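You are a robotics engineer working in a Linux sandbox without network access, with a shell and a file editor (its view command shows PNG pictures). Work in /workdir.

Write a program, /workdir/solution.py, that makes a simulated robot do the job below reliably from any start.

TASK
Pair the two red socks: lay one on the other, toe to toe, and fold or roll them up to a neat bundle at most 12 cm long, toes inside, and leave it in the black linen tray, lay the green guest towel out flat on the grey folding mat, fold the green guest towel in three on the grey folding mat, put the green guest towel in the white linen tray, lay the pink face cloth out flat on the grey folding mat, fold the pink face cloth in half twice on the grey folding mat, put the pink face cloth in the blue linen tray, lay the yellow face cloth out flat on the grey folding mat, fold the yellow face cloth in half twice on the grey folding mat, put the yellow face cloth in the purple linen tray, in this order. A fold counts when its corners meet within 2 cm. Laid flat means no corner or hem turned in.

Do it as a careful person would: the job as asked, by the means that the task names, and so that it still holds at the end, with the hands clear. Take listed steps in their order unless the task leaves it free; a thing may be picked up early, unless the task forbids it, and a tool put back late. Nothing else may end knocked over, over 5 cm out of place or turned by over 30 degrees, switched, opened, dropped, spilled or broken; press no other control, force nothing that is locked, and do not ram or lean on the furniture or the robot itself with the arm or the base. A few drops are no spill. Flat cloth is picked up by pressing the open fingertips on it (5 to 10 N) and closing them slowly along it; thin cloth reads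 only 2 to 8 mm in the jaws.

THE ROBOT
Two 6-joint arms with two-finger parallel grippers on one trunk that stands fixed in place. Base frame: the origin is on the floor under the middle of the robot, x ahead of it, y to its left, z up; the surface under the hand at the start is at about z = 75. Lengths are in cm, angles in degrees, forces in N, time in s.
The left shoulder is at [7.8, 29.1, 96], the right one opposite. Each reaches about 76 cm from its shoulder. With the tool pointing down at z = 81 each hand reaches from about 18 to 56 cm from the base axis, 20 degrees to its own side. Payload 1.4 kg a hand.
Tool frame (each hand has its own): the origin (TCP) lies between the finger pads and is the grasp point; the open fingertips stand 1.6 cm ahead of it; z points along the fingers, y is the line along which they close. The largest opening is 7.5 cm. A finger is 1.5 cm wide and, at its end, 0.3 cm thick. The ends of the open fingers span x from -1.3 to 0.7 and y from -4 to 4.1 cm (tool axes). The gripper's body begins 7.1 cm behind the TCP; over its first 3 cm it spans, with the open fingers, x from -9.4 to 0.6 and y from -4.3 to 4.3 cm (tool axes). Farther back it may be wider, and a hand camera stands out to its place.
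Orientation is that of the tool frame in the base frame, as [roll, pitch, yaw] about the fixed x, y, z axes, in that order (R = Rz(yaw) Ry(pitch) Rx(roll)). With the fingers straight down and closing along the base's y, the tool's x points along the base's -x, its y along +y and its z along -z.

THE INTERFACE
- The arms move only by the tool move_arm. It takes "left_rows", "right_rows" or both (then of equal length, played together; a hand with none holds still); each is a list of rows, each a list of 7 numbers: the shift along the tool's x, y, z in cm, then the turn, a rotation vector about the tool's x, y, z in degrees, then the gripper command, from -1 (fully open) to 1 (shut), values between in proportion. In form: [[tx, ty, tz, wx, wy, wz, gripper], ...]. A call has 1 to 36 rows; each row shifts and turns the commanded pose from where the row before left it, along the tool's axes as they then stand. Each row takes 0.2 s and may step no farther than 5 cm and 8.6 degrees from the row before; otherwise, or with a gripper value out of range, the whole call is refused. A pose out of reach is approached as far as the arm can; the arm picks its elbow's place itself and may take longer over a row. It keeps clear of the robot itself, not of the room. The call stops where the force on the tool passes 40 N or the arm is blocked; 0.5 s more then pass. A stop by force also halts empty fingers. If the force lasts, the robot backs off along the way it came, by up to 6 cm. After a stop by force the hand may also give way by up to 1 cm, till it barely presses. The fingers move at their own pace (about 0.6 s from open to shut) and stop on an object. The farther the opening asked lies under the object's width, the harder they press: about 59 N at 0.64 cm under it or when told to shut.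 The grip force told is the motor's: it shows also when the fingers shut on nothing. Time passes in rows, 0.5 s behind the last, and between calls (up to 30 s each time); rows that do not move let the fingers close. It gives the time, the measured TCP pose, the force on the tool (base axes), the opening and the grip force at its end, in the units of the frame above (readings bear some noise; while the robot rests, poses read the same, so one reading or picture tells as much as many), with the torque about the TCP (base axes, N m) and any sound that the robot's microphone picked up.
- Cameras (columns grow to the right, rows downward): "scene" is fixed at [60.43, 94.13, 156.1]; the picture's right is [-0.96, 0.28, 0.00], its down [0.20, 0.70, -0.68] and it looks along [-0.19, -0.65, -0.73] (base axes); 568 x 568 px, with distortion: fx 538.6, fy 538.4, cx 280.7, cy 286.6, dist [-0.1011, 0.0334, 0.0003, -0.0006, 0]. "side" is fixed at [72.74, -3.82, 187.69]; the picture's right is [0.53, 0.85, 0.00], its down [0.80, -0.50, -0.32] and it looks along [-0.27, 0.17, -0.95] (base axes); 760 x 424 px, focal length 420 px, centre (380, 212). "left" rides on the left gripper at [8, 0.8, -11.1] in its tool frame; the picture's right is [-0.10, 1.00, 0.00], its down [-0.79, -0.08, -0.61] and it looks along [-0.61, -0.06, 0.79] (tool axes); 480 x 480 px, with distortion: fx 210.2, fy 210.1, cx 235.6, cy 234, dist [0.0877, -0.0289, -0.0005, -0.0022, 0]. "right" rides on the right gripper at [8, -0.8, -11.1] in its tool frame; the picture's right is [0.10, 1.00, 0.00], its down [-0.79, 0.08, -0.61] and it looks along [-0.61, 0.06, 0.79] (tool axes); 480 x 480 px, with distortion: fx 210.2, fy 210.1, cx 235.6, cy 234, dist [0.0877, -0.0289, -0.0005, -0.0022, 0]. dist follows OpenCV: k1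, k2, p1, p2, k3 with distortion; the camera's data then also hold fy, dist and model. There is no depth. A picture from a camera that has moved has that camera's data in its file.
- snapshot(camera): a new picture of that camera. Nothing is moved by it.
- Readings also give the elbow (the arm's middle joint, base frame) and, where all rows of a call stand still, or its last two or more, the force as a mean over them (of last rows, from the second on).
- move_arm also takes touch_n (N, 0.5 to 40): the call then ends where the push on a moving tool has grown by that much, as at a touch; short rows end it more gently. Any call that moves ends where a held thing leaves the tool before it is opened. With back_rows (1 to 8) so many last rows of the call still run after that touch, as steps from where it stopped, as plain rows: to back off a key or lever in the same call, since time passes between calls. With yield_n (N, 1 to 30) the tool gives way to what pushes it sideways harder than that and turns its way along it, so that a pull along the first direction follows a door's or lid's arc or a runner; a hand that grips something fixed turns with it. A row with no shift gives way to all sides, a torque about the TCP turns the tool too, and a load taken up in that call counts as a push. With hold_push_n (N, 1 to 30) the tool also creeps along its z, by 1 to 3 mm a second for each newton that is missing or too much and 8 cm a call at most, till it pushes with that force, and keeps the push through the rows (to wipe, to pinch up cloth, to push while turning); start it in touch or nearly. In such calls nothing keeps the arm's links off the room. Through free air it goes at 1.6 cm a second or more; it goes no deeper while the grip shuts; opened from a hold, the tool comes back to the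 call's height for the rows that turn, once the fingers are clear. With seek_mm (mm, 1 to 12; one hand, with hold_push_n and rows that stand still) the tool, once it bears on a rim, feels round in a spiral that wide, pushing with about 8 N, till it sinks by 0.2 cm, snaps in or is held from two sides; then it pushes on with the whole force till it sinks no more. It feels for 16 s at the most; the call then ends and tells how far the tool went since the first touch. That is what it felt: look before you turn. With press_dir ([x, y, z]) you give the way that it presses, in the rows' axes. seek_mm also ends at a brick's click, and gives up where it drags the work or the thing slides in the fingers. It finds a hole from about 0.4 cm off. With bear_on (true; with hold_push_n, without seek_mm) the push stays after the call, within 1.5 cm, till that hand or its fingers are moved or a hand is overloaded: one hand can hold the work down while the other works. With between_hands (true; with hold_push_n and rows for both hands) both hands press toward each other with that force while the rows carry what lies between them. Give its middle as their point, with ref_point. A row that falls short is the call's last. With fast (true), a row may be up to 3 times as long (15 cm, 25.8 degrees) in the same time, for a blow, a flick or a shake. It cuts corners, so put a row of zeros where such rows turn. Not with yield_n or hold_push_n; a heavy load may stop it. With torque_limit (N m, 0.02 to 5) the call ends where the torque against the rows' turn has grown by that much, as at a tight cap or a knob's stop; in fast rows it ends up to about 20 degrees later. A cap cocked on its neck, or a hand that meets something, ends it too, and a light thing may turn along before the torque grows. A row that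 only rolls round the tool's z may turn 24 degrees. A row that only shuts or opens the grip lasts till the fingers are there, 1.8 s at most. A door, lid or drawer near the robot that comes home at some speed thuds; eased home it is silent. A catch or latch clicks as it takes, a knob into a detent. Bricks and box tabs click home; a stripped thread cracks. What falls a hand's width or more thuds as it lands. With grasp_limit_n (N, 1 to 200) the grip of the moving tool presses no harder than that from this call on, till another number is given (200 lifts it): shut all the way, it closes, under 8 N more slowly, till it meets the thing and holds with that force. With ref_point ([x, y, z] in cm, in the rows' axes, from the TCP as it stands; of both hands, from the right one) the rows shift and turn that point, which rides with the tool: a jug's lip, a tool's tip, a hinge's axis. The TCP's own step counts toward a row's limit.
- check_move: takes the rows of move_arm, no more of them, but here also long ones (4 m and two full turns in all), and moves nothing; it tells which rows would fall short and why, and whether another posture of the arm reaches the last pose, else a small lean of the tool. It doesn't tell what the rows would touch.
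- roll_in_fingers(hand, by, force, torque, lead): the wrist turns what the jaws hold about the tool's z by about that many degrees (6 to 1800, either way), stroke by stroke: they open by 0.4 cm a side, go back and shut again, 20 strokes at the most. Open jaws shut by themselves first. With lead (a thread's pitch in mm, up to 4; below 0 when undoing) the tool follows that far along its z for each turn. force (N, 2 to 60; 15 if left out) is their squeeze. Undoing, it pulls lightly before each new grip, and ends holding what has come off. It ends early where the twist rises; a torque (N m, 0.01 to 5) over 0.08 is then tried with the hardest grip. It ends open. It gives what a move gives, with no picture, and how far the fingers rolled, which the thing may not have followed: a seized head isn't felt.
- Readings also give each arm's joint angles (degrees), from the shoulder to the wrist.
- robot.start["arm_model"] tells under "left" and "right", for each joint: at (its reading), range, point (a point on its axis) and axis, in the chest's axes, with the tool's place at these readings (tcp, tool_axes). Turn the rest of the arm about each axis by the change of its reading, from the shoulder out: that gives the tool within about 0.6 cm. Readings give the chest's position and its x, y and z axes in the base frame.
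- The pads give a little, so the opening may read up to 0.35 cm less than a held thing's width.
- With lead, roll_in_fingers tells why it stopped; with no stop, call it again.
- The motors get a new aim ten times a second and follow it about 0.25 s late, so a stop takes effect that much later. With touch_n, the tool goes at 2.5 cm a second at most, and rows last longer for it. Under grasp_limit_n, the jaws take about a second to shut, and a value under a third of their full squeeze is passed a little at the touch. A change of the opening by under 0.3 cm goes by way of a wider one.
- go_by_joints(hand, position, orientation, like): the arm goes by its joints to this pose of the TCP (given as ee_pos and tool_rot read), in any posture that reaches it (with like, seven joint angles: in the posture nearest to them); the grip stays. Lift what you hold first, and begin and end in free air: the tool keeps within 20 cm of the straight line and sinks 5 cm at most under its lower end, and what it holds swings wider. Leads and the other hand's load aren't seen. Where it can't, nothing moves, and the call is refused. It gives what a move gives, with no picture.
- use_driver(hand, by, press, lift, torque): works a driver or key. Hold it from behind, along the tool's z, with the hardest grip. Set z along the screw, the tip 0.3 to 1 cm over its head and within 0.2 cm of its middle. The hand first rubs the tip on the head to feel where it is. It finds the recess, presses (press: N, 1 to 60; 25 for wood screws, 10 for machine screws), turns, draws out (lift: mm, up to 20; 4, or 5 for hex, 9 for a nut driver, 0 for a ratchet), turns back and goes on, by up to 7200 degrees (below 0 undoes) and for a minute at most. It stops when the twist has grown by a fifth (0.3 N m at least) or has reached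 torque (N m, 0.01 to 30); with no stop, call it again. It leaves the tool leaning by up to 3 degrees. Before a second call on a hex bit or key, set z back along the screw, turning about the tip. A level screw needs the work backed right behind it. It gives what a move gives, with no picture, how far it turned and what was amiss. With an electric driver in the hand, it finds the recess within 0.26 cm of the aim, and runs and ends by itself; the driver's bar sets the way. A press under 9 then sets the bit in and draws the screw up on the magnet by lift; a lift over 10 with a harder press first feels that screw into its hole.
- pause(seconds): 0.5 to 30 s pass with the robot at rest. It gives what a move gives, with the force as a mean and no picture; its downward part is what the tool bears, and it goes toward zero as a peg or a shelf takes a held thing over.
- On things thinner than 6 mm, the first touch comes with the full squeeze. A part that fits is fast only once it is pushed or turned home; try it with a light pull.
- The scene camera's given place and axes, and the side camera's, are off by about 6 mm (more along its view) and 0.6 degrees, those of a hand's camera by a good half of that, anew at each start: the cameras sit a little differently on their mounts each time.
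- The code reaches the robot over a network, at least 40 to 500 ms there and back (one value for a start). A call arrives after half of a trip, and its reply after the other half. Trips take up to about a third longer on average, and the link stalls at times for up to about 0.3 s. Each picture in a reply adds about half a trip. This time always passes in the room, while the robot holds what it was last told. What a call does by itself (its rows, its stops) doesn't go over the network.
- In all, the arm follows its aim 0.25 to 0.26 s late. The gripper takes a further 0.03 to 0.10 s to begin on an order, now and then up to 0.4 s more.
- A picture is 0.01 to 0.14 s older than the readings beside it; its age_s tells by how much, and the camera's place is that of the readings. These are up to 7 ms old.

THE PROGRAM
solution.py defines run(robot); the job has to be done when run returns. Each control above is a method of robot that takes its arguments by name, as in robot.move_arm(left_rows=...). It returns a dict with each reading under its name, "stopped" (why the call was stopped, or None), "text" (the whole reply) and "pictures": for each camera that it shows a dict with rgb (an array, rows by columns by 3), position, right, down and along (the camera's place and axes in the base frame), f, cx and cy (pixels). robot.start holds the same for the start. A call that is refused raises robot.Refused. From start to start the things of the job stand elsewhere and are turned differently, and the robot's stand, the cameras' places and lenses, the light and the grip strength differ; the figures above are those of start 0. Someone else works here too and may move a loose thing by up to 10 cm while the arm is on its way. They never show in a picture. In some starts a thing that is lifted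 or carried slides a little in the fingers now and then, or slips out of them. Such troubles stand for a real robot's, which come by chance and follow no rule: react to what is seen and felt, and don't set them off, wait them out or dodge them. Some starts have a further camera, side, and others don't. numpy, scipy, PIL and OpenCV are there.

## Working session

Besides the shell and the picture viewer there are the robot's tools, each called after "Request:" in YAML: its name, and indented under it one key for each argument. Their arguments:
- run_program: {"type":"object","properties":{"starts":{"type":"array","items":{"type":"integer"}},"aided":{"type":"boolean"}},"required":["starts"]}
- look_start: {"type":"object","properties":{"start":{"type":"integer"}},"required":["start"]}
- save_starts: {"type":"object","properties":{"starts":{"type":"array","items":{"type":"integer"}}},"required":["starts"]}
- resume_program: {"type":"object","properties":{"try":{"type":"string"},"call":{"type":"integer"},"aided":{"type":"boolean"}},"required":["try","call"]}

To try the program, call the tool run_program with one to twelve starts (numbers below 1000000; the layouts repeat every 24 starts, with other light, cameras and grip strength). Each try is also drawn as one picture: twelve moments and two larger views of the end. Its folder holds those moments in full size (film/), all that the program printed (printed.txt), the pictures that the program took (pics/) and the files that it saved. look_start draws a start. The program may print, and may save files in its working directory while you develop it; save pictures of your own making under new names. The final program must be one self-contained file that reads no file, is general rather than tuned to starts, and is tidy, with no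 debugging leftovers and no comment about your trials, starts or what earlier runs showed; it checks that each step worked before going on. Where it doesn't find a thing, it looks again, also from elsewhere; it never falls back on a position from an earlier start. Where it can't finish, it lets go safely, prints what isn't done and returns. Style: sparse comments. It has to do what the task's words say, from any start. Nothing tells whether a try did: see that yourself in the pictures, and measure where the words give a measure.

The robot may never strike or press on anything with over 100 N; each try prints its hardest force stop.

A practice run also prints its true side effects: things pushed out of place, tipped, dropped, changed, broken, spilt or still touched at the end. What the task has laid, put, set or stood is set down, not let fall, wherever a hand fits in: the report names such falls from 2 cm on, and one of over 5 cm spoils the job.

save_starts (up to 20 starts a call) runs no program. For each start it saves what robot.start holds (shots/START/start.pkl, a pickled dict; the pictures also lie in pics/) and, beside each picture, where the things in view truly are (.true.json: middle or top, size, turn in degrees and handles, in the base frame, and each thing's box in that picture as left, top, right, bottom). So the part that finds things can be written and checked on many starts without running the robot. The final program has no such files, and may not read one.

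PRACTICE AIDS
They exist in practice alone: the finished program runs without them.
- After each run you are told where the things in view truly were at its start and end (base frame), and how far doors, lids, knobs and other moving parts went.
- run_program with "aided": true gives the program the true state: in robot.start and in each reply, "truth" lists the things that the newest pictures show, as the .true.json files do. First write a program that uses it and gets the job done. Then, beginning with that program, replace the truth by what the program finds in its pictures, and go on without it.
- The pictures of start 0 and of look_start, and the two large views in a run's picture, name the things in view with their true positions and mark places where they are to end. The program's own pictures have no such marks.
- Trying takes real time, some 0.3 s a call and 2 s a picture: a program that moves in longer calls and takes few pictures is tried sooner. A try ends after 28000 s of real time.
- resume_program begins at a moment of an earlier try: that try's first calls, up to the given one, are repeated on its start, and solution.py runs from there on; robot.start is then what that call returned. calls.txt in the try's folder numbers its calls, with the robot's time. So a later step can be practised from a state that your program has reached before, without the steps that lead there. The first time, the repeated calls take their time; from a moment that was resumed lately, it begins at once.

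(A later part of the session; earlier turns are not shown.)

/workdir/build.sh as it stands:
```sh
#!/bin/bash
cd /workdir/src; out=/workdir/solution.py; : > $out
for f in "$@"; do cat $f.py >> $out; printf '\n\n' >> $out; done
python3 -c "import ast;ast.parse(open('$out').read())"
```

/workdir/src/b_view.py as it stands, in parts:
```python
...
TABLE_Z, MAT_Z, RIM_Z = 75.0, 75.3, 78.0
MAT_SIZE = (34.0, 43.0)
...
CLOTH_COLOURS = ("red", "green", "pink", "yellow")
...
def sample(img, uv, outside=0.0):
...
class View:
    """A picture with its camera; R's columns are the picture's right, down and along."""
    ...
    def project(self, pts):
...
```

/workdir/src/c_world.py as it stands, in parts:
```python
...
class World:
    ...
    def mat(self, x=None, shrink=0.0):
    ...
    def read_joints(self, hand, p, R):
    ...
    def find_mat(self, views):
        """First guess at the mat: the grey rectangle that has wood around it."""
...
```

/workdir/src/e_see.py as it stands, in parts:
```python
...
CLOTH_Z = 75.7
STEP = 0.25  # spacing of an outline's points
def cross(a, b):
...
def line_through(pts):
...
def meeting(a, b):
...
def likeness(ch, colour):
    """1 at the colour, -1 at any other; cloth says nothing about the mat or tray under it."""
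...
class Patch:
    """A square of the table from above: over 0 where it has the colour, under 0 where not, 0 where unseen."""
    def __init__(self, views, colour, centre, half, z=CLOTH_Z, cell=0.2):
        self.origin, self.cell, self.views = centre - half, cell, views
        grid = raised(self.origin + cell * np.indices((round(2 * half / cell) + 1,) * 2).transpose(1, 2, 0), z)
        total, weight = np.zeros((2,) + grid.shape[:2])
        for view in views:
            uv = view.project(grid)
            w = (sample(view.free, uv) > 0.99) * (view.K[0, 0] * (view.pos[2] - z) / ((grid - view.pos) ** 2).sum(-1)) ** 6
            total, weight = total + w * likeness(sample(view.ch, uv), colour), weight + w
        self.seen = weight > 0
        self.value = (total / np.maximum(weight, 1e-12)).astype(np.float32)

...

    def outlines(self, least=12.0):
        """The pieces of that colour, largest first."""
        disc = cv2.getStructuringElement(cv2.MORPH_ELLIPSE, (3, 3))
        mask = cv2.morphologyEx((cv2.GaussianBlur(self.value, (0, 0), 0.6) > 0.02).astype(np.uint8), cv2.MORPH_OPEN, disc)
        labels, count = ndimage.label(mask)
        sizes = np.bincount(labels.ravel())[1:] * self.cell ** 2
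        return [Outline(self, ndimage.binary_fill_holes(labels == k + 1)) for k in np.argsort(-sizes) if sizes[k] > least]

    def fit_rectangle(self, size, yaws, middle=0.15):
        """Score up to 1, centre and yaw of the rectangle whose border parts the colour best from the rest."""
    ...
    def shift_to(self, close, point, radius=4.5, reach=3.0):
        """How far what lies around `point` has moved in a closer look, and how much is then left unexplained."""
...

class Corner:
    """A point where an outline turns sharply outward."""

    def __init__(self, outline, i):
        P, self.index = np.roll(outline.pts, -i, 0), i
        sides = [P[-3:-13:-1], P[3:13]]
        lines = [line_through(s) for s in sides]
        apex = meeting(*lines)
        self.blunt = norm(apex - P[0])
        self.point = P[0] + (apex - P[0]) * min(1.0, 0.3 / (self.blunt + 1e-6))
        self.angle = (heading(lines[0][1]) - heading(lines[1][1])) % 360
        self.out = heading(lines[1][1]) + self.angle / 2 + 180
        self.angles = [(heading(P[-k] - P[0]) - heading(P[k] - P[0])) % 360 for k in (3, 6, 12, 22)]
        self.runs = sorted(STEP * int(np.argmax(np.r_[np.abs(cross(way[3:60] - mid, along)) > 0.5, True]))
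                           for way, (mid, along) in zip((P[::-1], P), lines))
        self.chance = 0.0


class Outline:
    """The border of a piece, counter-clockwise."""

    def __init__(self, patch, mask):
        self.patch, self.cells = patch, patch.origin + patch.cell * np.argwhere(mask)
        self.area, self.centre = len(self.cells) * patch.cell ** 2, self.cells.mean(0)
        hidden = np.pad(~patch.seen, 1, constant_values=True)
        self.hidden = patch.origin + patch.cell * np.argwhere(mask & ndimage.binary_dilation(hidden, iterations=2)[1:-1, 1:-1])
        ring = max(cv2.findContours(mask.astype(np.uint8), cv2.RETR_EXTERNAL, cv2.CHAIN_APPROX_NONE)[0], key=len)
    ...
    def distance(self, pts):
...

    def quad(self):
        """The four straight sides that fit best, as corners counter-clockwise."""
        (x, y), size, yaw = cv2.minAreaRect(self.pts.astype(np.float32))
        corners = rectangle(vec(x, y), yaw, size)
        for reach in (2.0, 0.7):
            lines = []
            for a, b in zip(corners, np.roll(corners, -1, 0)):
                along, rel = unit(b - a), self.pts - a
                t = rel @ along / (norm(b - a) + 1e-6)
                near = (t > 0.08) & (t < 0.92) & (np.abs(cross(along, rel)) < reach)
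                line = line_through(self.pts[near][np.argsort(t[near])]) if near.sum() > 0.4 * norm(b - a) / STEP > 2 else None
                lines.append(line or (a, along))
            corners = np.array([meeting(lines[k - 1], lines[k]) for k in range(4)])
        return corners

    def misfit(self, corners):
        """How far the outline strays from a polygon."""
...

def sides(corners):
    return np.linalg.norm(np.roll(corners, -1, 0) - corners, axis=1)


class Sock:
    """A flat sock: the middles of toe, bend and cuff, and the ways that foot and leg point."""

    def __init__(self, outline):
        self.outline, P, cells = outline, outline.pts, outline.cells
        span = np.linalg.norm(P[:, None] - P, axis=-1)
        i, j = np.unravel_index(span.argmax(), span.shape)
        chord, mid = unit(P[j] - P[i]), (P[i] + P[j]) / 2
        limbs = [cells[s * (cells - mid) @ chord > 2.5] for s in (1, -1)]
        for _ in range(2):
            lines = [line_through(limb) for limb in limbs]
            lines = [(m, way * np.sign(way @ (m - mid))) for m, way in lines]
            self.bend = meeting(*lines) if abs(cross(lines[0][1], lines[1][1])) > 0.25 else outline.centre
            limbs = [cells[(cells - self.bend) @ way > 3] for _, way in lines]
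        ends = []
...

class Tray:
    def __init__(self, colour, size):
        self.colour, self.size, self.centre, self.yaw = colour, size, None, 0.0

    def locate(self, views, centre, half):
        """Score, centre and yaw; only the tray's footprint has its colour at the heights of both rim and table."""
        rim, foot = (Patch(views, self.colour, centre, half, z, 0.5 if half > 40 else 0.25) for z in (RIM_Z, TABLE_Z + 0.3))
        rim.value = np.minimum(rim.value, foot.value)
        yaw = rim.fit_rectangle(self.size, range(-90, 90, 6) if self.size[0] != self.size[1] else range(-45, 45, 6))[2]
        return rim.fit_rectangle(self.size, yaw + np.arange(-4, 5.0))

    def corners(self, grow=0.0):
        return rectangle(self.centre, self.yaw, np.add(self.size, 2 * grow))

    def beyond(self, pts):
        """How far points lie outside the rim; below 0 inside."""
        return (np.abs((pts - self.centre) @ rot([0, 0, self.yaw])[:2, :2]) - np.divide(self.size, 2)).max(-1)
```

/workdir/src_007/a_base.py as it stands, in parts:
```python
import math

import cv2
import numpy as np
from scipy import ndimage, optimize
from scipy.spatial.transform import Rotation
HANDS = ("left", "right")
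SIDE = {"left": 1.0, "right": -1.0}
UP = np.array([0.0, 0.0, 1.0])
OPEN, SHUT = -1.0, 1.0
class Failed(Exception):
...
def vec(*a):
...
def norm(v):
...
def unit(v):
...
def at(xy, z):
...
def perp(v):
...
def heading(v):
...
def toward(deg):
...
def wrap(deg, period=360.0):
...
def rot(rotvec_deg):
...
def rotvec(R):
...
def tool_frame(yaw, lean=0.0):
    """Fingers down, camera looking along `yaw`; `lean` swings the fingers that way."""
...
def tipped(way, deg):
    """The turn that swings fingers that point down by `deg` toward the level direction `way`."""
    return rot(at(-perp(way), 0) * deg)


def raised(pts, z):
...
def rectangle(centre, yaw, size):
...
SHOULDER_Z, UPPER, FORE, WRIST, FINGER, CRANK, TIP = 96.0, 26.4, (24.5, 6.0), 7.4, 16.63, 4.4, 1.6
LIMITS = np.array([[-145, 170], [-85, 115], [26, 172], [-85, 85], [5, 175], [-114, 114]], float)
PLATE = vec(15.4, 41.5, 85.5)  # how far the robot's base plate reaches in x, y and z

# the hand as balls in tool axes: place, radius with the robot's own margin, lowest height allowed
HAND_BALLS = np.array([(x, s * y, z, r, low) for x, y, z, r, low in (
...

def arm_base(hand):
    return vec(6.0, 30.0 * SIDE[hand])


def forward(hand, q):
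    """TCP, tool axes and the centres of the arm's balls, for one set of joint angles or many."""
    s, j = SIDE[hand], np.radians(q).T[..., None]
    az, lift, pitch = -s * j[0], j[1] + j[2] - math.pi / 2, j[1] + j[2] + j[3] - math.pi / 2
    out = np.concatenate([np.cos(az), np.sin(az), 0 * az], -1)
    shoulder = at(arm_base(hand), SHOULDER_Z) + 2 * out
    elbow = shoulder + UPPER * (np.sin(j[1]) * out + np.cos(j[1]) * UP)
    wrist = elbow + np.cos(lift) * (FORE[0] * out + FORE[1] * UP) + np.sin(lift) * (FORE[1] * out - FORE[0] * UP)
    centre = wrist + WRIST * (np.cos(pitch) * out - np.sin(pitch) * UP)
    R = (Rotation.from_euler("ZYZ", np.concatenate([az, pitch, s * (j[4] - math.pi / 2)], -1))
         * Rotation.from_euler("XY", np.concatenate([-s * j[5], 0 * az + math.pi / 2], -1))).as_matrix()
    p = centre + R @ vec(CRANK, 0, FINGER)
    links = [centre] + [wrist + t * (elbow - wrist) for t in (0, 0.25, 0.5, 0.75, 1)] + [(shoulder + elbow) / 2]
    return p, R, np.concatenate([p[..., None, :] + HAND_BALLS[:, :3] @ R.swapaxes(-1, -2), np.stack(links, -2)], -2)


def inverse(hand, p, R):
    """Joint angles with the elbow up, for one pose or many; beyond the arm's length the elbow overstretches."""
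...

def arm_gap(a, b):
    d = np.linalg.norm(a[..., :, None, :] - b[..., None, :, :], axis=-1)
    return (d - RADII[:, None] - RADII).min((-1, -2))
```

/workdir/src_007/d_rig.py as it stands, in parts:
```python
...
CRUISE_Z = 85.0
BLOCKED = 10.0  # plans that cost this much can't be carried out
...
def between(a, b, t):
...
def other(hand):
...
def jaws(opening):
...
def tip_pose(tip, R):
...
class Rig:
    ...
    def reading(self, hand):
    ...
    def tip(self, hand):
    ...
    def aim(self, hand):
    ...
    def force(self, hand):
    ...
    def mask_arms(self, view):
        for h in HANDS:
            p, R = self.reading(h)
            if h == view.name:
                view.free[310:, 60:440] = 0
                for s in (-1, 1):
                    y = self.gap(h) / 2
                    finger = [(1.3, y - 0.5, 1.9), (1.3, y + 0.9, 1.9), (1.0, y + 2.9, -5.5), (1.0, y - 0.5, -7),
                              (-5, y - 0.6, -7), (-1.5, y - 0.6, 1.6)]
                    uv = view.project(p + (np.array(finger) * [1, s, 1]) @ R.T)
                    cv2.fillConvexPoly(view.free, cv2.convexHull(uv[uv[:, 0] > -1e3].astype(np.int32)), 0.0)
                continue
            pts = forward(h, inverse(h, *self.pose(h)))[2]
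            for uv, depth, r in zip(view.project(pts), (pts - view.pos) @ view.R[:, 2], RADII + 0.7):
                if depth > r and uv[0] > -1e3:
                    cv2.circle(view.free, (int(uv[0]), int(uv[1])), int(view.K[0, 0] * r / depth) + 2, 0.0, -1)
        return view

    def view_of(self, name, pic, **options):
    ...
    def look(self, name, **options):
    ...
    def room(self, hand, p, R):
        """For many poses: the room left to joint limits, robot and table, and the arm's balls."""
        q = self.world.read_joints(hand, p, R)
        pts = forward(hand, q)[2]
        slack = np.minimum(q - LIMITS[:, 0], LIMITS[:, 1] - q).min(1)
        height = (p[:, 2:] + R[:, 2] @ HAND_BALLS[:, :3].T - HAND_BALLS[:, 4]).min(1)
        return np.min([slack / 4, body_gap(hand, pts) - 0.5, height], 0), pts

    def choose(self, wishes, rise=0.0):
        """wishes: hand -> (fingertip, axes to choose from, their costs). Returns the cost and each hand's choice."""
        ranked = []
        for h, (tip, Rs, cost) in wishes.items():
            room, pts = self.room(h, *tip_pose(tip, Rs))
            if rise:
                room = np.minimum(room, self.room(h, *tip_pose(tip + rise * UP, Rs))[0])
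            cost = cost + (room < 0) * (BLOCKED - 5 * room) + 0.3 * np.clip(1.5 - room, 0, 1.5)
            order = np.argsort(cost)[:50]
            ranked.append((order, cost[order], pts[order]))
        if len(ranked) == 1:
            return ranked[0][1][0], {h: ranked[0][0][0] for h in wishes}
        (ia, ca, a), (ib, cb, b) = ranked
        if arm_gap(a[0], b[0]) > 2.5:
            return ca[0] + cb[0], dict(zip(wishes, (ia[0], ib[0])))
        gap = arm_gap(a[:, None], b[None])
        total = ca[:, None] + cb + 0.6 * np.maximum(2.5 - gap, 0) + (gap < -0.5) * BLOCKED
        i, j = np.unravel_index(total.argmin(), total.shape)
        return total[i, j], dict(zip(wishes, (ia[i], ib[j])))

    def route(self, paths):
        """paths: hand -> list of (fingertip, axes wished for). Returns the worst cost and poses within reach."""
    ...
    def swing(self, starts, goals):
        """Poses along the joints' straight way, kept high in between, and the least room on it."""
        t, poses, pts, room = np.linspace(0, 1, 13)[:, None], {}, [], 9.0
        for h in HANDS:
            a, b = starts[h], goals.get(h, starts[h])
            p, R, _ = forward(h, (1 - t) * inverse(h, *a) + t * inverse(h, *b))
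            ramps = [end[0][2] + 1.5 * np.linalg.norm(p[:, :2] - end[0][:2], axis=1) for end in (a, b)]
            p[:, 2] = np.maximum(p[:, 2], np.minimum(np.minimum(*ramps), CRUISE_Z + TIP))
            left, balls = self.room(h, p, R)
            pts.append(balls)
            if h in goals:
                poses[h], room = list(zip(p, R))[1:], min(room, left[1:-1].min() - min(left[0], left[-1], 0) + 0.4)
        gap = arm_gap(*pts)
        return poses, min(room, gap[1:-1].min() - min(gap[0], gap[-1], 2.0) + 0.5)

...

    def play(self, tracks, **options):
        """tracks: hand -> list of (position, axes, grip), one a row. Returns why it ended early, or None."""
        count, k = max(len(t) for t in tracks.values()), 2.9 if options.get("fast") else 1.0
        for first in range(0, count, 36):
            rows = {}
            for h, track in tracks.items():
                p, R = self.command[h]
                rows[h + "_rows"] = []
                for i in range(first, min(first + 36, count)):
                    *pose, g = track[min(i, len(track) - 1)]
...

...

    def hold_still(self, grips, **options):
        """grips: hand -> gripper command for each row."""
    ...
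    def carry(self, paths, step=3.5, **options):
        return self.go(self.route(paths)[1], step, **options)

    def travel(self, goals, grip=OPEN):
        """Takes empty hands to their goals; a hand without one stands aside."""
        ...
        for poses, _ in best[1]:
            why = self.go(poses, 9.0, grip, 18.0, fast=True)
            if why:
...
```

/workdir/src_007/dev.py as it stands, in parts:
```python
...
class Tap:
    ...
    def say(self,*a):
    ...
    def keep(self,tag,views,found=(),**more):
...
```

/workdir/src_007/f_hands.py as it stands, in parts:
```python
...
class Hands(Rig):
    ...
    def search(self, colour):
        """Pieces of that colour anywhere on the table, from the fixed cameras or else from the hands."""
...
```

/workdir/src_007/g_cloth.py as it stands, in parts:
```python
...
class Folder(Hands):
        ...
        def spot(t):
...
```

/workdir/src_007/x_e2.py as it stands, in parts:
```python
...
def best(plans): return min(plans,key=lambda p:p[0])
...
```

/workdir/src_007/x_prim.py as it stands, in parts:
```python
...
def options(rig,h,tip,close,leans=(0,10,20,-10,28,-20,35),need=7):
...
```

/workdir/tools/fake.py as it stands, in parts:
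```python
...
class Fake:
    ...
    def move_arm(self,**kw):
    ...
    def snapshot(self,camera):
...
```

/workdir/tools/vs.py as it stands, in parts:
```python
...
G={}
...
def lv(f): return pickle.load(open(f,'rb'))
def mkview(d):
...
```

```bash
cd /workdir/src; python3 - <<'EOF'
import re
s=open('a_base.py').read()
old=s[s.index("# the hand as balls in tool axes"):s.index("def arm_base")]
new='''# the hand as balls in tool axes: place, radius toward the robot's body, radius toward the other arm, lowest height
HAND_BALLS = np.array([(x, s * y, *rest) for x, y, *rest in (
    (0, 2.5, 0.5, 2.7, 1.7, 70), (-1, 3.5, -4, 4.0, 2.0, 77.3),
    (-1.8, 3.5, -8.6, 3.3, 1.7, 79.5), (-7, 3.5, -8.6, 4.7, 1.7, 79.5)) for s in (1, -1)]
    + [(-4.4, 0, -13, 4.2, 3.5, 81), (3, 0, -12, 2.4, 2.0, 79.5), (8, 0, -11.5, 2.9, 2.2, 79.7)])
LINK_RADII = (5.0, 4.8, 5.9, 3.8, 4.0, 5.0, 7.2, 5.2, 5.8, 4.8)
OUTER_RADII, RADII = np.r_[HAND_BALLS[:, 3], LINK_RADII], np.r_[HAND_BALLS[:, 4], LINK_RADII]


'''
s=s.replace(old,new)
s=s.replace("[26, 172]","[31, 172]")
s=s.replace('''    links = [centre] + [wrist + t * (elbow - wrist) for t in (0, 0.25, 0.5, 0.75, 1)] + [(shoulder + elbow) / 2]
''','''    links = ([centre, centre + 4.5 * (np.sin(pitch) * out + np.cos(pitch) * UP)]
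             + [wrist + t * (elbow - wrist) for t in (0, 0.25, 0.5, 0.75, 1)]
             + [shoulder + t * (elbow - shoulder) for t in (0.75, 0.25, 0.5)])
''')
s=s.replace('''def arm_gap(a, b):
    d = np.linalg.norm(a[..., :, None, :] - b[..., None, :, :], axis=-1)
    return (d - RADII[:, None] - RADII).min((-1, -2))''','''def arm_gaps(a, b):
    """Room between the arms, for every pose of one with every pose of the other."""
    d = spatial.distance.cdist(a.reshape(-1, 3), b.reshape(-1, 3)).reshape(len(a), len(RADII), len(b), len(RADII))
    return ((d - RADII[:, None, None]).min(1) - RADII).min(-1)''')
s=s.replace("import math\n\nimport cv2","import math\nimport re\n\nimport cv2").replace("from scipy import ndimage, optimize","from scipy import ndimage, spatial")
s=s.replace('''    return rot(at(-perp(way), 0) * deg)''','''    return Rotation.from_rotvec(raised(np.asarray(way)[..., ::-1] * [deg, -deg], 0.0), degrees=True).as_matrix()''')
open('a_base.py','w').write(s)

s=open('d_rig.py').read()
s=s.replace("RADII + 0.7","OUTER_RADII + 0.7").replace("HAND_BALLS[:, :3].T - HAND_BALLS[:, 4]","HAND_BALLS[:, :3].T - HAND_BALLS[:, 5]")
s=s.replace("np.argsort(cost)[:50]","np.argsort(cost)[:120]")
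s=s.replace('''        if arm_gap(a[0], b[0]) > 2.5:
            return ca[0] + cb[0], dict(zip(wishes, (ia[0], ib[0])))
        gap = arm_gap(a[:, None], b[None])
        total = ca[:, None] + cb + 0.6 * np.maximum(2.5 - gap, 0) + (gap < -0.5) * BLOCKED
''','''        if arm_gaps(a[:1], b[:1]) > 3.5:
            return ca[0] + cb[0], dict(zip(wishes, (ia[0], ib[0])))
        gap = arm_gaps(a, b)
        total = ca[:, None] + cb + 0.6 * np.maximum(3.5 - gap, 0) + (gap < 1.2) * BLOCKED
''')
s=s.replace('''        gap = arm_gap(*pts)
        return poses, min(room, gap[1:-1].min() - min(gap[0], gap[-1], 2.0) + 0.5)''','''        gap = np.diag(arm_gaps(*pts))
        return poses, min(room, gap[1:-1].min() - min(gap[0], gap[-1], 4.0) + 0.5)''')
old=s[s.index("    def play("):s.index("    def hold_still")]
new='''    def play(self, tracks, onward=False, **options):
        """tracks: hand -> list of (position, axes, grip), one a row. Returns why it ended early, or None.
        With `onward` it goes on past rows that fall short and past the loss of what a hand held."""
        count, k, first = max(len(t) for t in tracks.values()), 2.9 if options.get("fast") else 1.0, 0
        while first < count:
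            rows = {}
            for h, track in tracks.items():
                p, R = self.command[h]
                rows[h + "_rows"] = []
                for i in range(first, min(first + 36, count)):
                    *pose, g = track[min(i, len(track) - 1)]
                    p2, R2, _ = forward(h, self.world.read_joints(h, *pose))
                    shift, turn = R.T @ (p2 - p), rotvec(R.T @ R2)
                    shift *= min(1.0, 4.95 * k / (norm(shift) + 1e-9)) * (norm(shift) > 0.02)
                    turn *= min(1.0, 8.5 * k / (norm(turn) + 1e-9)) * (norm(turn) > 0.05)
                    rows[h + "_rows"].append([float(v) for v in (*shift, *turn, g)])
                    p, R = p + R @ shift, R @ rot(turn)
                self.command[h], self.grip[h] = (p, R), g
            self.now = self.robot.move_arm(**rows, **options)
            why = self.now["stopped"] or next((s for s in self.now["text"].split("\\n") if "out of reach" in s), None)
            if not why:
                first += 36
                continue
            for h in tracks:
                self.command[h] = self.reading(h)
            row = re.search(r"row (\\d+)", why)
            if not (onward and row and ("out of reach" in why or "left the tool" in why)):
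                return why
            first += max(1, int(row.group(1)))
        return None

    def go(self, poses, step=4.0, grip=None, **options):
        """Straight through each hand's list of poses, at `step` cm a row at most; the hands pass theirs together."""
        ways = {h: [self.aim(h)] + p for h, p in poses.items()}
        turn, joint = (18.0, 13.0) if options.get("fast") else (8.0, 8.0)
        legs = np.max([[max(norm(b[0] - a[0]) / step, norm(rotvec(a[1].T @ b[1])) / turn,
                            np.abs(wrap(inverse(h, *b) - inverse(h, *a)))[:3].max() / joint, 1e-3)
                        for a, b in zip(way, way[1:])] for h, way in ways.items()], 0)
        clock = np.r_[0, np.cumsum(legs)]
        marks = np.linspace(0, clock[-1], math.ceil(clock[-1]) + 1)[1:]
        if options.get("fast"):
            marks = np.r_[marks[:-1] - 0.3 * marks[0], clock[-1] - marks[0] * vec(0.6, 0.15, 0, 0)]
        stops = np.interp(marks, clock, np.arange(len(clock)) * (1 - 1e-9))
        return self.play({h: [(*between(way[int(s)], way[int(s) + 1], s % 1), self.grip[h] if grip is None else grip)
                              for s in stops] for h, way in ways.items()}, **options)

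'''
s=s.replace(old,new)
s=s.replace("return self.go(self.route(paths)[1], step, **options)","return self.go(self.route(paths)[1], step, onward=True, **options)")
s=s.replace("why = self.go(poses, 9.0, grip, 18.0, fast=True)","why = self.go(poses, 9.0, grip, fast=True, onward=True)")
open('d_rig.py','w').write(s)
EOF
cd /workdir; python3 - <<'EOF'
import sys; sys.path.insert(0,'tools')
from vs import *
np.set_printoptions(precision=2,suppress=True)
print(G['tipped'](G['vec'](1,0),30)@[0,0,-1], G['tipped'](np.array([[1,0],[0,1.]]),30)@[0,0,-1])
for s in (0,2,4,5,6,8,12,15,17,7):
    fs=sorted(glob.glob(f'runs/007_start{s}/v/*red.pkl'))
    out=[]
    for f in fs[:2]:
        d=lv(f); P=np.concatenate(d['pts']); os_=G['Patch']([mkview(v) for v in d['views']],'red',P.mean(0),30).outlines()
        out+=[(round(o.area),round(G['Sock'](o).length,1),round(G['norm'](G['Sock'](o).toe-G['Sock'](o).bend),1)) for o in os_[:2]]
    print(s,out)
EOF
```

```text
[ 0.5   0.   -0.87] [[ 0.5   0.   -0.87]
 [ 0.    0.5  -0.87]]
0 [(181, 31.0, 15.4), (180, 31.0, 15.3), (191, 31.1, 15.4)]
2 [(183, 31.4, 15.5), (183, 31.1, 15.4), (204, 31.2, 15.9)]
4 [(180, 30.6, 15.2), (178, 30.8, 15.4), (225, 31.2, 15.8)]
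5 [(185, 31.2, 15.5), (182, 31.0, 15.4), (215, 31.3, 15.8)]
6 [(183, 31.0, 15.4), (181, 31.2, 15.4), (190, 30.9, 15.5)]
8 [(182, 31.0, 15.5), (177, 30.9, 15.4), (190, 31.0, 15.5)]
12 [(184, 31.2, 15.5), (183, 31.1, 15.4), (204, 31.3, 15.6)]
15 [(183, 31.2, 15.5), (181, 31.1, 15.4), (194, 31.2, 15.3)]
17 [(186, 31.2, 15.4), (183, 31.2, 15.4), (195, 31.3, 15.6)]
7 [(183, 30.9, 15.4), (180, 31.1, 15.6), (207, 31.2, 15.8)]
```

```bash
cd /workdir/src; python3 - <<'EOF'
s=open('e_see.py').read()
old=s[s.index("        self.origin, self.cell, self.views = "):s.index("    def outlines(")]
new='''        self.origin, self.cell, self.views, self.colour, self.z = centre - half, cell, views, colour, z
        grid = raised(self.origin + cell * np.indices((round(2 * half / cell) + 1,) * 2).transpose(1, 2, 0), z)
        total, shade, weight = np.zeros((3,) + grid.shape[:2])
        for view in views:
            uv = view.project(grid)
            ch = sample(view.ch, uv)
            w = (sample(view.free, uv) > 0.99) * (view.K[0, 0] * (view.pos[2] - z) / ((grid - view.pos) ** 2).sum(-1)) ** 6
            total, shade, weight = total + w * likeness(ch, colour), shade + w * ch[..., 2], weight + w
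        self.seen = weight > 0
        self.value, self.shade = ((a / np.maximum(weight, 1e-12)).astype(np.float32) for a in (total, shade))

    def at(self, pts, layer=None):
        return sample(self.value if layer is None else layer, ((pts - self.origin) / self.cell)[..., ::-1])

'''
s=s.replace(old,new)
old=s[s.index("class Corner:"):s.index("class Outline:")]
new='''class Corner:
    """A point where an outline turns sharply outward."""

    def __init__(self, outline, i):
        P = np.roll(outline.pts, -i, 0)
        lines = [line_through(side) for side in (P[-3:-13:-1], P[3:13])]
        apex = meeting(*lines)
        self.point = P[0] + (apex - P[0]) * min(1.0, 0.3 / (norm(apex - P[0]) + 1e-6))
        self.out = heading(lines[1][1]) + (heading(lines[0][1]) - heading(lines[1][1])) % 360 / 2 + 180
        self.angle = (heading(P[-6] - P[0]) - heading(P[6] - P[0])) % 360
        self.run = min(STEP * int(np.argmax(np.r_[np.abs(cross(way[3:60] - mid, along)) > 0.5, True]))
                       for way, (mid, along) in zip((P[::-1], P), lines))
        near = outline.cells[np.linalg.norm(outline.cells - self.point, axis=1) < 3.5]
        near = near[outline.distance(near) > 0.4]
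        self.ripple = float(outline.patch.at(near, outline.patch.shade).std()) if len(near) > 6 else 0.3

    def chance(self, expected):
        """Of being one of the cloth's own corners: those are sharp, smooth, straight-sided and where they were left."""
        off = min((norm(self.point - p) for p in expected), default=99.0)
        odds = (3.06 * math.exp(-(off / 3) ** 2) - 1.75 * np.clip(self.angle - 92, 0, 70) / 20
                - 0.87 * math.log(self.ripple + 0.02) + 1.06 * math.log(self.run + 1) - 1.7)
        return 1 / (1 + math.exp(-odds))


'''
s=s.replace(old,new)
s=s.replace('''    def quad(self):''','''    def length(self):
        return max(cv2.minAreaRect(self.pts.astype(np.float32))[1])

    def quad(self):''')
s=s.replace('''def sides(corners):
    return np.linalg.norm(np.roll(corners, -1, 0) - corners, axis=1)
''','''def sides(corners):
    return np.linalg.norm(np.roll(corners, -1, 0) - corners, axis=1)


def outward(corners):
    """The outward normal of each side."""
    return (np.roll(corners, -1, 0) - corners)[:, ::-1] * [1, -1] / sides(corners)[:, None]


def side_facing(corners, way):
    return int((outward(corners) @ way).argmax())


def off_square(corners, size):
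    """How far a quad's sides and diagonals are from those of a rectangle of that size."""
    lengths = min(np.abs(np.roll(sides(corners), k) - np.tile(size, 2)).max() for k in (0, 1))
    return max(lengths, abs(norm(corners[0] - corners[2]) - norm(corners[1] - corners[3])) / 2)
''')
old=s[s.index("class Tray:"):]
new='''class Tray:
    def __init__(self, colour, size):
        self.colour, self.size, self.centre, self.yaw = colour, size, None, 0.0

    def locate(self, views, centre, half):
        """Score, centre and yaw; only the tray's footprint has its colour at the heights of both rim and table."""
        rim, foot = (Patch(views, self.colour, centre, half, z, 0.5 if half > 40 else 0.25) for z in (RIM_Z, TABLE_Z + 0.3))
        rim.value = np.minimum(rim.value, foot.value)
        rim.value[:max(0, round((PLATE[0] - rim.origin[0]) / rim.cell))] = 0
        yaw = rim.fit_rectangle(self.size, range(-90, 90, 6) if self.size[0] != self.size[1] else range(-45, 45, 6))[2]
        return rim.fit_rectangle(self.size, yaw + np.arange(-4, 5.0))

    def update(self, views, least=0.3):
        """Looks for the tray around its last place; False if it isn't seen there."""
        score, *place = self.locate(views, self.centre, max(self.size) / 2 + 13)
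        if score > least:
            self.centre, self.yaw = place
        return score > least

    def corners(self, grow=0.0):
        return rectangle(self.centre, self.yaw, np.add(self.size, 2 * grow))

    def beyond(self, pts):
        """How far points lie outside the rim; below 0 inside."""
        return (np.abs((pts - self.centre) @ rot([0, 0, self.yaw])[:2, :2]) - np.divide(self.size, 2)).max(-1)
'''
s=s.replace(old,new)
open('e_see.py','w').write(s)
EOF
cat > f_hands.py <<'EOF'
# ---------------------------------------------------------------- handling cloth

HOVER = 4.0
EMPTY_GAP = 0.09
TRAY_SIZES = {"black": (16.0, 16.0), "white": (30.0, 17.2), "blue": (15.8, 15.8), "purple": (15.8, 15.8)}


def spaced(points, step=7.0):
    """The polyline after its first point, with no leg longer than `step`."""
    return [p for a, b in zip(points, points[1:]) for p in np.linspace(a, b, math.ceil(norm(b - a) / step + 1e-6) + 1)[1:]]


class Spot:
    """Where to pinch: one finger lands on `point`, the other `opening` farther toward the heading `out`, which may be
    missed by `give` degrees. The cloth there is to go to `ends`, turned by `turn`, and flipped if `over`."""

    def __init__(self, point, out, give=15, opening=3.6, ends=None, turn=0.0, over=False, height=0.2, dip=4.0):
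        self.point, self.out, self.give, self.opening = point, out, give, opening
        self.ends, self.turn, self.over = point if ends is None else ends, turn, over
        self.height, self.dip = height, dip

    def spin(self, out):
        """How far a hand that closed along `out` has to turn."""
        return self.turn - (out - self.out) * (2 if self.over else 1)

    def choices(self, hand, crowding):
        """Fingertip places, axes, costs and closing headings; the outer finger dips to get under the cloth's edge."""
        off, side, lean = (a.ravel() for a in np.meshgrid(
            np.linspace(-self.give, self.give, 2 * math.ceil(self.give / 12) + 1), (90, -90),
            (0, 7, -7, 14, -14, 21, -21, 27, 32, 37, 41)))
        out = self.out + off
        yaw, ways = out + side, np.c_[np.cos(np.radians(out)), np.sin(np.radians(out))]
        twist = wrap(yaw - heading(self.point - arm_base(hand)))
        later = twist + self.spin(out) + heading(self.point - arm_base(hand)) - heading(self.ends - arm_base(hand))
        cost = (0.5 * (off / max(self.give, 12)) ** 2 + (lean / 35) ** 2 + (twist / 200) ** 2
                + (np.maximum(np.abs(later) - 95, 0) / 40) ** 2
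                + np.maximum(crowding(self.point + 0 * ways), crowding(self.point + self.opening * ways)))
        return raised(self.point + ways * self.opening / 2, MAT_Z), tipped(-ways, self.dip) @ tool_frame(yaw, lean), cost, out


class Grip:
    """How a hand takes hold of a spot."""

    def __init__(self, spot, tip, axes, out):
        self.spot, self.tip, self.axes, self.out = spot, tip, axes, out
        self.ends, self.yaw = spot.ends, heading(-perp(axes[:2, 1]))

    def turned(self, share):
        """Upright axes after that share of the turn that the spot asks for."""
        return tool_frame(self.yaw + share * self.spot.spin(self.out))


class Hands(Rig):
    """Looks at cloth and trays, pinches cloth and lets it go."""

    def __init__(self, robot):
        super().__init__(robot)
        self.trays = {colour: Tray(colour, size) for colour, size in TRAY_SIZES.items()}
        self.looks, self.other_cloth, self.missed = {h: 0 for h in HANDS}, [], []

    def on_mat(self, x, y):
        return self.world.x[:2] + toward(self.world.x[2]) * x + toward(self.world.x[2] + 90) * y

    def overhang(self, pts):
        rel = (pts - self.world.x[:2]) @ rot([0, 0, self.world.x[2]])[:2, :2]
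        return (np.abs(rel) - np.array(MAT_SIZE) / 2).max(-1)

    def found_trays(self):
        return [tray for tray in self.trays.values() if tray.centre is not None]

    def tray_room(self, pts):
        return np.min([np.full(len(pts), 99.0)] + [tray.beyond(pts) for tray in self.found_trays()], 0)

    def crowding(self, pts):
        """The cost of putting a finger down at these places."""
        on_cloth = np.any([np.zeros(len(pts))] + [patch.at(pts) > 0.2 for patch in self.other_cloth], 0)
        return BLOCKED * (np.abs(self.tray_room(pts)) < 1.5) + 6.0 * on_cloth

    # looking

    def get_bearings(self):
        """Finds the mat, which the cameras are set by, and the trays."""
        pictures = self.robot.start["pictures"]
        if self.world.find_mat([self.mask_arms(View("scene", pictures["scene"]))]) < 0.25:
            self.travel({})
            pictures = {name: self.robot.snapshot(camera=name)["pictures"][name] for name in ("scene",) + HANDS}
            if self.world.find_mat([self.mask_arms(View(*item)) for item in pictures.items()]) < 0.12:
                raise Failed("can't find the grey folding mat")
        views = [self.view_of(name, pictures[name], tips=name in HANDS) for name in ("scene",) + HANDS]
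        for tray in self.trays.values():
            self.spot_tray(tray, views[:1])

    def viewpoint(self, pts):
        """The hand and pose that show these places best."""
        yaw, lean, z = (a.ravel() for a in np.meshgrid(np.arange(-150, 151, 15.0), (0, 6, 12, 19, 27, 36), (104, 101, 97)))
        Rs, ahead = tool_frame(yaw, lean), np.c_[np.cos(np.radians(yaw)), np.sin(np.radians(yaw))]
        camera = Rs @ vec(8, 0, -11.1 - TIP)
        near, far = ((z - TIP + camera[:, 2] - MAT_Z) * np.tan(np.radians(lean + a)) for a in (-7, 28))
        across = ahead[:, ::-1] * [-1, 1]
        u, v = ahead @ pts.T, across @ pts.T
        place = (ahead * (u.max(1) + u.min(1) - near - far)[:, None] + across * (v.max(1) + v.min(1))[:, None]) / 2
        tips = np.c_[place - camera[:, :2], z - TIP]
        cost = 0.25 * np.maximum(np.ptp(u, axis=1) - (far - near), 0) + (lean / 20) ** 2 + (104 - z) / 20
        options = []
        for h in HANDS:
            turn = np.degrees(np.arccos(np.clip(((Rs * self.aim(h)[1]).sum((1, 2)) - 1) / 2, -1, 1)))
            effort = turn / 300 + np.linalg.norm(tips - self.aim(h)[0], axis=1) / 120
            total, chosen = self.choose({h: (tips, Rs, cost + effort)})
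            options.append((total, h, tip_pose(tips[chosen[h]], Rs[chosen[h]])))
        return min(options, key=lambda o: o[0])[1:]

    def view_over(self, pts):
        hand, pose = self.viewpoint(pts)
        self.travel({hand: pose})
        self.looks[hand] += 1
        return self.look(hand, tips=self.looks[hand] < 3 and self.gap(hand) > 7.3)

    def sweep(self):
        """Ever more views of the table: the fixed camera's, then those of the hands from above."""
        views = [self.look("scene")]
        yield views
        for shift in ((0, 0), (26, 18), (26, -18), (0, -34), (0, 42), (30, 40)):
            views.append(self.view_over(rectangle(self.on_mat(*shift), 0, (26, 36))))
            yield views

    def spot_tray(self, tray, views):
        score, *place = tray.locate(views, self.on_mat(12, 25), 42)
        if score > 0.2:
            tray.centre, tray.yaw = place
        return score > 0.2

    def find_tray(self, colour):
        tray, views = self.trays[colour], self.sweep()
        while True:
            for _ in range(2 * (tray.centre is not None)):
                before, view = tray.centre, self.view_over(tray.corners(3))
                seen = tray.update([view])
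                self.robot.keep("tray", [view]); self.robot.say("tray", colour, seen, tray.centre, tray.yaw, self.robot.tray_error(tray))  #DEV
                if not seen:
                    break
                if norm(tray.centre - before) < 5:
                    return tray
            if not any(self.spot_tray(tray, more) for more in views):
                raise Failed(f"can't find the {colour} linen tray")

    def search(self, colour):
        """Pieces of that colour anywhere on the table."""
        middle = self.on_mat(8, 8)
        for views in self.sweep():
            found = [o for o in Patch(views, colour, middle, 58, CLOTH_Z + 1, 0.5).outlines(20)
                     if 12 < o.centre[0] < 82 and o.centre[1] < middle[1] + 52]
            if found:
                return found
        raise Failed(f"can't find anything {colour}")

    def survey(self, colour, around=None, z=CLOTH_Z):
        """Whole outlines of the pieces of that colour, looked for first around the given places."""
        for attempt in range(3):
            if around is None or attempt:
                found = self.search(colour)
                around = np.concatenate([o.pts for o in found if o.area > 0.3 * found[0].area])
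            views, centre, focus = [], (around.max(0) + around.min(0)) / 2, around
            for _ in range(3):
                views.append(self.view_over(focus))
                found = Patch(views, colour, centre, 40, z).outlines()
                found = [o for o in found if o.area > 0.25 * found[0].area and o.distance(around).min() < 20]
                hidden = [o.hidden for o in found if len(o.hidden) > 3]
                if not hidden:
                    break
                focus = np.concatenate([h + d for h in hidden for d in rectangle(vec(0, 0), 0, (10, 10))])
            if found:
                self.other_cloth = [Patch(views, c, centre, 40, CLOTH_Z, 0.5) for c in CLOTH_COLOURS if c != colour]
                for tray in self.found_trays():
                    if tray.beyond(found[0].pts).min() < 8:
                        tray.update(views, 0.4)
                self.robot.keep(colour, views, found)  #DEV
                return found
        raise Failed(f"can't get a look at anything {colour}")

    # pinching

    def misses(self, point):
        return sum(norm(point - p) < 4.5 for p in self.missed)

    def plan_pinch(self, spots):
        """The cost, and each hand's grip."""
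        choices = {h: spot.choices(h, self.crowding) for h, spot in spots.items()}
        cost, chosen = self.choose({h: c[:3] for h, c in choices.items()}, rise=HOVER)
        return cost, {h: Grip(spots[h], choices[h][0][i], choices[h][1][i], choices[h][3][i]) for h, i in chosen.items()}

    def pinch(self, outline, grips, hover=HOVER):
        """Takes the grips after a close look at each. False, with open hands, if the cloth has moved or is missed."""
        if self.travel({h: tip_pose(g.tip + hover * UP, g.axes) for h, g in grips.items()}):
            self.missed += [g.spot.point for g in grips.values()]
            return False
        downs, patch = {}, outline.patch
        for h, g in grips.items():
            close = Patch([self.look(h, own=False)], patch.colour, g.tip[:2], 8, patch.z)
            shift, off = patch.shift_to(close, g.tip[:2])
            self.robot.keep("close", close.views); self.robot.say("close", h, shift, off, "yaw/lean", g.yaw, math.degrees(math.acos(min(1, -g.axes[2, 2]))))  #DEV
            if off > 0.15 or norm(shift) > 2.7:
                return False
            self.command[h], g.ends = self.reading(h), g.spot.ends + shift * g.spot.over
            downs[h] = [(*tip_pose(g.tip + at(shift, z), g.axes), jaws(g.spot.opening))
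                        for z in g.spot.height + (hover - g.spot.height) * vec(0.75, 0.47, 0.2, 0)]
        if not self.play(downs):
            self.robot.say("down", *[x for h in grips for x in (self.tip(h), self.force(h))])  #DEV
            self.hold_still({h: [self.grip[h]] * 3 + [(self.grip[h] + SHUT) / 2, SHUT, SHUT] for h in grips}, hold_push_n=7.0)
            for h, g in grips.items():
                p = self.reading(h)[0]
                self.command[h], g.tip = (at((p + self.command[h][0]) / 2, p[2] - 0.4), self.command[h][1]), self.tip(h)
            self.robot.pinched(grips)  #DEV
            if self.holding(grips):
                self.missed = []
                return True
        self.missed += [g.spot.point for h, g in grips.items() if not self.holding([h])]
        self.let_go(grips)
        return False

    def holding(self, hands):
        return all(self.grip[h] > 0.9 and self.gap(h) > EMPTY_GAP for h in hands)

    def let_go(self, hands, opening=3.0, away=(0.0, 0.0), rise=5.0):
        aims = {h: self.aim(h) for h in hands}
        ways = self.route({h: [(p + TIP * R[:, 2] + at(np.multiply(away, min(1, 2 * t)), rise * t), R) for t in (0.2, 0.55, 1)]
                           for h, (p, R) in aims.items()})[1]
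        grips = {h: min(self.grip[h], jaws(opening + self.gap(h) * (self.grip[h] > 0.9))) for h in hands}
        self.play({h: [(*pose, grips[h]) for pose in [aims[h]] + ways[h]] for h in hands}, onward=True)

    def stand_down(self):
        """Sets down whatever is still held and takes the hands out of the way."""
        for h in HANDS:
            if self.holding([h]):
                way = spaced([self.tip(h), at(self.on_mat(0, 12 * SIDE[h]), CRUISE_Z + 5), at(self.on_mat(0, 12 * SIDE[h]), MAT_Z + 2)])
                self.carry({h: [(p, self.aim(h)[1]) for p in way]})
            if self.tip(h)[2] < CRUISE_Z - 3:
                self.let_go([h])
        self.travel({})
EOF
echo ok
```

```text
ok
```

```bash
cd /workdir/src; cat > g_cloth.py <<'EOF'
# ---------------------------------------------------------------- laying out

CORNER_BITE = 3.0  # from a corner's tip to the inner finger


class Linen:
    def __init__(self, colour, kind, size, tray):
        self.colour, self.name, self.size, self.tray = colour, f"{colour} {kind}", size, tray
        self.diagonal = math.hypot(*size)


class Spreader(Hands):
    """Opens crumpled cloth and lays it flat on the mat."""

    def corner_spot(self, corner, give, **more):
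        bite = CORNER_BITE + 0.8 * self.misses(corner.point)
        return Spot(corner.point - bite * toward(corner.out), corner.out, give, bite + 0.6, dip=self.robot.vary("dip", 2.0, 5.0), **more)

    def pair_spots(self, left, right):
        """Spots for two corners, with the turn that brings each to point outward when the cloth is laid."""
        spots, turn = {}, wrap(self.world.x[2] + 90 - heading(left.point - right.point))
        for h, c in zip(HANDS, (left, right)):
            out = wrap(SIDE[h] * (c.out + turn) - 90) + 90
            twist = SIDE[h] * ((125 if out > 60 else -55) - out)
            spots[h] = self.corner_spot(c, 40, ends=self.on_mat(0, 12 * SIDE[h]), turn=turn + twist)
        return spots

    def any_hold(self, outline):
        """Grips for one hand wherever the piece can be reached."""
        inner = outline.cells[::max(1, len(outline.cells) // 40)]
        spots = [Spot(p, heading(p - outline.centre), 90, 4.5, height=1.0, dip=0.0) for p in inner[outline.distance(inner) > 1.0]]
        plans = [(*self.plan_pinch({h: s}), s.point) for s in spots for h in HANDS]
        cost, grips, _ = min(plans, key=lambda p: p[0] + 3 * self.misses(p[2]) - norm(p[2] - outline.centre) / 10,
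                             default=(BLOCKED, None, None))
        if cost >= BLOCKED:
            raise Failed(f"can't reach the {outline.patch.colour} cloth")
        return grips

    def next_hold(self, linen, outline, expected, spent, pairs):
        """The grips, for one hand or two, that promise to open the cloth most; `spent` places were just held together."""
        (long, short), options = linen.size, []
        rated = [(c, c.chance(expected) * 0.5 ** self.misses(c.point)) for c in outline.corners()]
        self.robot.oracle(linen, rated, expected)  #DEV
        for i, (a, chance) in enumerate(rated):
            worth = 0.12 * chance + 0.001 * norm(a.point - outline.centre) * 0.5 ** self.misses(a.point)
            options += [(worth, {h: self.corner_spot(a, 60)}) for h in HANDS]
            for b, its_chance in rated[:i * pairs]:
                d = norm(a.point - b.point)
                on_edge = outline.distance(np.linspace(a.point, b.point, 12)).max() < 2.5
                worth = 0.3 if d > long + 1.5 else 1.0 if d > long - 4 and on_edge else 0.45 if d > short + 1.5 else 0.35
                if long > short + 5 and d < short + 1.5:
                    worth = 0.05 if on_edge and d > short - 4 else 0.2
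                if all(any(norm(c.point - p) < 4 for p in spent) for c in (a, b)):
                    worth *= 0.3
                if d > 12:
                    options += [(worth * chance * its_chance, self.pair_spots(*pair)) for pair in ((a, b), (b, a))]
        best = (0.003, None)
        for worth, spots in sorted(options, key=lambda o: -o[0]):
            if worth <= best[0]:
                break
            cost, grips = self.plan_pinch(spots)
            if len(spots) == 2:
                cost += (wrap(heading(spots["left"].point - spots["right"].point) - 90) / 70) ** 2
            if cost < BLOCKED:
                best = max(best, (worth / (1 + 0.08 * cost), grips), key=lambda o: o[0])
        return best[1] or self.any_hold(outline)

    def drape(self, grips, length, lanes=(0, -3, 3), ways=range(0, 360, 15)):
        """Lets cloth hang from one hand and lays it on the mat, trailing. Returns where its two ends should be."""
        (hand, grip), = grips.items()
        best = (1e9,)
        for way, share, x, y in itertools.product(ways, (1.0, 0.85, 0.7), lanes, (-8, -4, 0, 4, 8)):
            half = toward(way) * share * (length - 2) / 2
            ends = self.on_mat(x, y) + np.array([-half, half])
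            own = np.linalg.norm(ends - arm_base(hand), axis=1)
            both = np.linalg.norm(ends[np.argsort(-ends[:, 1])] - [arm_base(h) for h in HANDS], axis=1)
            beyond = np.r_[self.overhang(ends) + 1, own - 55, 24 - own, both - 52, 23 - ends[:, 0], 2 * (5 - self.tray_room(ends))]
            cost = (np.maximum(beyond, 0).sum() + 14 * (1 - share) + 3 * toward(way)[0] ** 2 + abs(x - lanes[0]) / 3
                    + norm(ends[0] - grip.tip[:2]) / 40)
            best = min(best, (cost, way, ends), key=lambda o: o[0])
        _, way, (tail, head) = best
        facing = heading(head - arm_base(hand)) + wrap(way + 90 - heading(head - arm_base(hand)), 180)
        top = at(tail - 2 * toward(way), MAT_Z + length - 1)
        up = spaced([grip.tip, grip.tip + 5 * UP, at(grip.tip + 0.2 * (top - grip.tip), MAT_Z + 18), top])
        down = spaced([top, at(head - 2 * toward(way), MAT_Z + 2.5), at(head, MAT_Z + 1.2)])
        twist = wrap(facing - heading(head - arm_base(hand))) - wrap(grip.yaw - heading(grip.tip[:2] - arm_base(hand)))
        frames = [tool_frame(heading(p[:2] - arm_base(hand)) + wrap(grip.yaw - heading(grip.tip[:2] - arm_base(hand))) + t * twist)
                  for p, t in zip(up, np.linspace(0, 1, len(up)))]
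        self.carry({hand: list(zip(up + down, frames + [tool_frame(facing)] * len(down)))}, 4.5)
        self.let_go(grips)
        return [head + 2 * toward(way), tail]

    def berth(self, span, depth):
        """Where on the mat to set down the middle between two hands that hold an edge."""
        room = max(0.0, (MAT_SIZE[1] - span) / 2 - 3.7)
        x, y = 3.5 - depth / 2, np.clip(-self.world.x[1], -room, room)
        while y > -room - 5 and self.tray_room(self.on_mat(x, y + span / 2)[None])[0] < 3:
            y -= 0.5
        return at(self.on_mat(x, y), MAT_Z + 0.9)

    def spread(self, grips, width, depth, taut):
        """Lifts cloth with both hands, may draw it taut, and lays it down toward the robot."""
        tips, ahead = np.array([grips[h].tip for h in HANDS]), at(toward(self.world.x[2]), 0)
        start, angle = tips.mean(0), heading(tips[0] - tips[1])
        span, turn = norm(tips[0] - tips[1]) - (1.0 if taut else 0.2), wrap(self.world.x[2] + 90 - angle)
        top = self.berth(max(span, width - 4), depth) + ahead * (depth + 0.5) + UP * (depth - 0.5)

        def abreast(middles, spans, shares):
            spans, shares = (np.broadcast_to(a, len(middles)) for a in (spans, shares))
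            return {h: [(m + at(toward(angle + t * turn), 0) * s * SIDE[h] / 2, grips[h].turned(t))
                        for m, s, t in zip(middles, spans, shares)] for h in HANDS}

        up = spaced([start, start + 4 * UP, at(start + 0.3 * (top - start), MAT_Z + 16), top], 6)
        self.carry(abreast(up, span, np.linspace(0, 1, len(up))), 4.5)
        if taut and self.holding(HANDS):
            self.carry(abreast([top] * 3, np.linspace(span, math.hypot(width, depth) - 2, 4)[1:], 1), 1.0, touch_n=5.0)
            span = norm(self.tip("left") - self.tip("right")) - 0.8
        self.robot.say("taut", span, self.gap("left"), self.gap("right"))  #DEV
        end = self.berth(max(span, width - 4), depth)
        self.carry(abreast([top] + spaced([top, end + 3 * ahead + 1.5 * UP, end], 6), span, 1), 3.5)
        held = [self.tip(h)[:2] + toward(self.world.x[2] + 125 * SIDE[h]) * 2 for h in HANDS if self.holding([h])]
        self.let_go(HANDS)
        return held

    def lies_flat(self, linen, outline, slack):
        quad = outline.quad()
        self.robot.note("flat", linen, outline)  #DEV
        return (outline.misfit(quad) < 0.85 + slack and off_square(quad, linen.size) < 1.5 + 2 * slack
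                and self.overhang(quad).max() < 1.5)

    def lay_out(self, linen, outline=None):
        """Brings the linen flat onto the mat and returns its outline; linen whose outline is given is laid afresh."""
        expected, spent, two_handed, afresh = [], [], 0, outline is not None
        for turn in range(22):
            outline = outline or self.survey(linen.colour, self.world.mat(shrink=3) if turn else None)[0]
            if not afresh and self.lies_flat(linen, outline, np.interp(turn, (6, 20), (0, 0.5))):
                return outline
            self.robot.fresh("dip")  #DEV
            grips = self.next_hold(linen, outline, expected, spent, two_handed < 6)
            self.robot.say("hold", *[x for h, g in grips.items() for x in (h, g.spot.point, g.out, g.spot.turn)])  #DEV
            if not self.pinch(outline, grips):
                outline = self.survey(linen.colour, outline.pts)[0]
                continue
            two_handed, outline, afresh = (two_handed + 1) * (len(grips) == 2), None, False
            expected = self.spread(grips, *linen.size, taut=True) if two_handed else self.drape(grips, linen.diagonal)
            spent = expected if two_handed else []
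        raise Failed(f"the {linen.name} won't lie flat")
EOF
cat > h_fold.py <<'EOF'
# ---------------------------------------------------------------- folding and putting away

class Untidy(Exception):
    """The piece didn't come out as it should and has to be begun again."""

    def __init__(self, outline):
        self.outline = outline


def cheapest(plans):
    return min(plans, key=lambda plan: plan[0])


def arcs(grips, height, arc, count=9, tilt=0.0):
    """For each grip the way over to where it ends, `height` above the mat."""
    paths = {}
    for h, g in grips.items():
        way = at(g.ends, MAT_Z + height) - g.tip
        paths[h] = [(g.tip + way * (1 - math.cos(t)) / 2 + UP * arc * norm(way) / 2 * math.sin(t),
                     tipped(-unit(way[:2]), tilt * max(0.0, -math.cos(t))) @ g.turned(t / math.pi))
                    for t in np.linspace(0, math.pi, count + 1)[1:]]
    return paths


class Folder(Spreader):
    """Folds linen and lays it into its tray."""

    def edge_spot(self, edge, out, layers, skew=0.0, give=12, **more):
        """A spot on a straight edge; thick edges need a deeper bite and a lower outer finger."""
        bite = self.robot.vary("bite", 1.9, 2.4) + 0.15 * (layers - 1) + 0.5 * self.misses(edge)
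        return Spot(edge - bite * out, heading(out) + skew, give, bite + self.robot.vary("lip", 1.0, 1.6) + 0.15 * (layers - 1),
                    height=0.25 * layers - 0.05, dip=self.robot.vary("dip", 2.0, 5.0) + 2.5 * (layers - 1), **more)

    def plan_over(self, spots):
        """Cost and grips for turning these spots over, with either hand at each."""
        plans = []
        for hands in (HANDS, HANDS[::-1]):
            cost, grips = self.plan_pinch(dict(zip(hands, spots)))
            plans.append((cost if cost >= BLOCKED else cost + self.route(arcs(grips, 1.2, 0.6, 3))[0], grips))
        return cheapest(plans)

    def plan_fold(self, quad, k, share, layers=1, place=None):
        """Cost, grips and outward heading for folding side k over by that share of the depth.
        Two hands take its corners, or one hand the `place` along it."""
        (a, b, c, d), out, spots = np.roll(quad, -k, 0), outward(quad)[k], []
        inset, skew = 2.2 / norm(b - a), self.robot.vary("skew", 10, 30)
        for t, skew in ((inset, -skew), (1 - inset, skew)) if place is None else ((place, 0),):
            edge, goal = a + t * (b - a), d + t * (c - d)
            spot = self.edge_spot(edge, out, layers, skew, 12 + abs(skew) / 2, turn=-2 * skew, over=True)
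            spot.ends = edge + share * (goal - edge) + (edge - spot.point)
            spots.append(spot)
        return (*self.plan_over(spots), out)

    def turn_over(self, outline, grips, height, arc, tilt=0.0, away=0.0):
        if not self.pinch(outline, grips):
            return False
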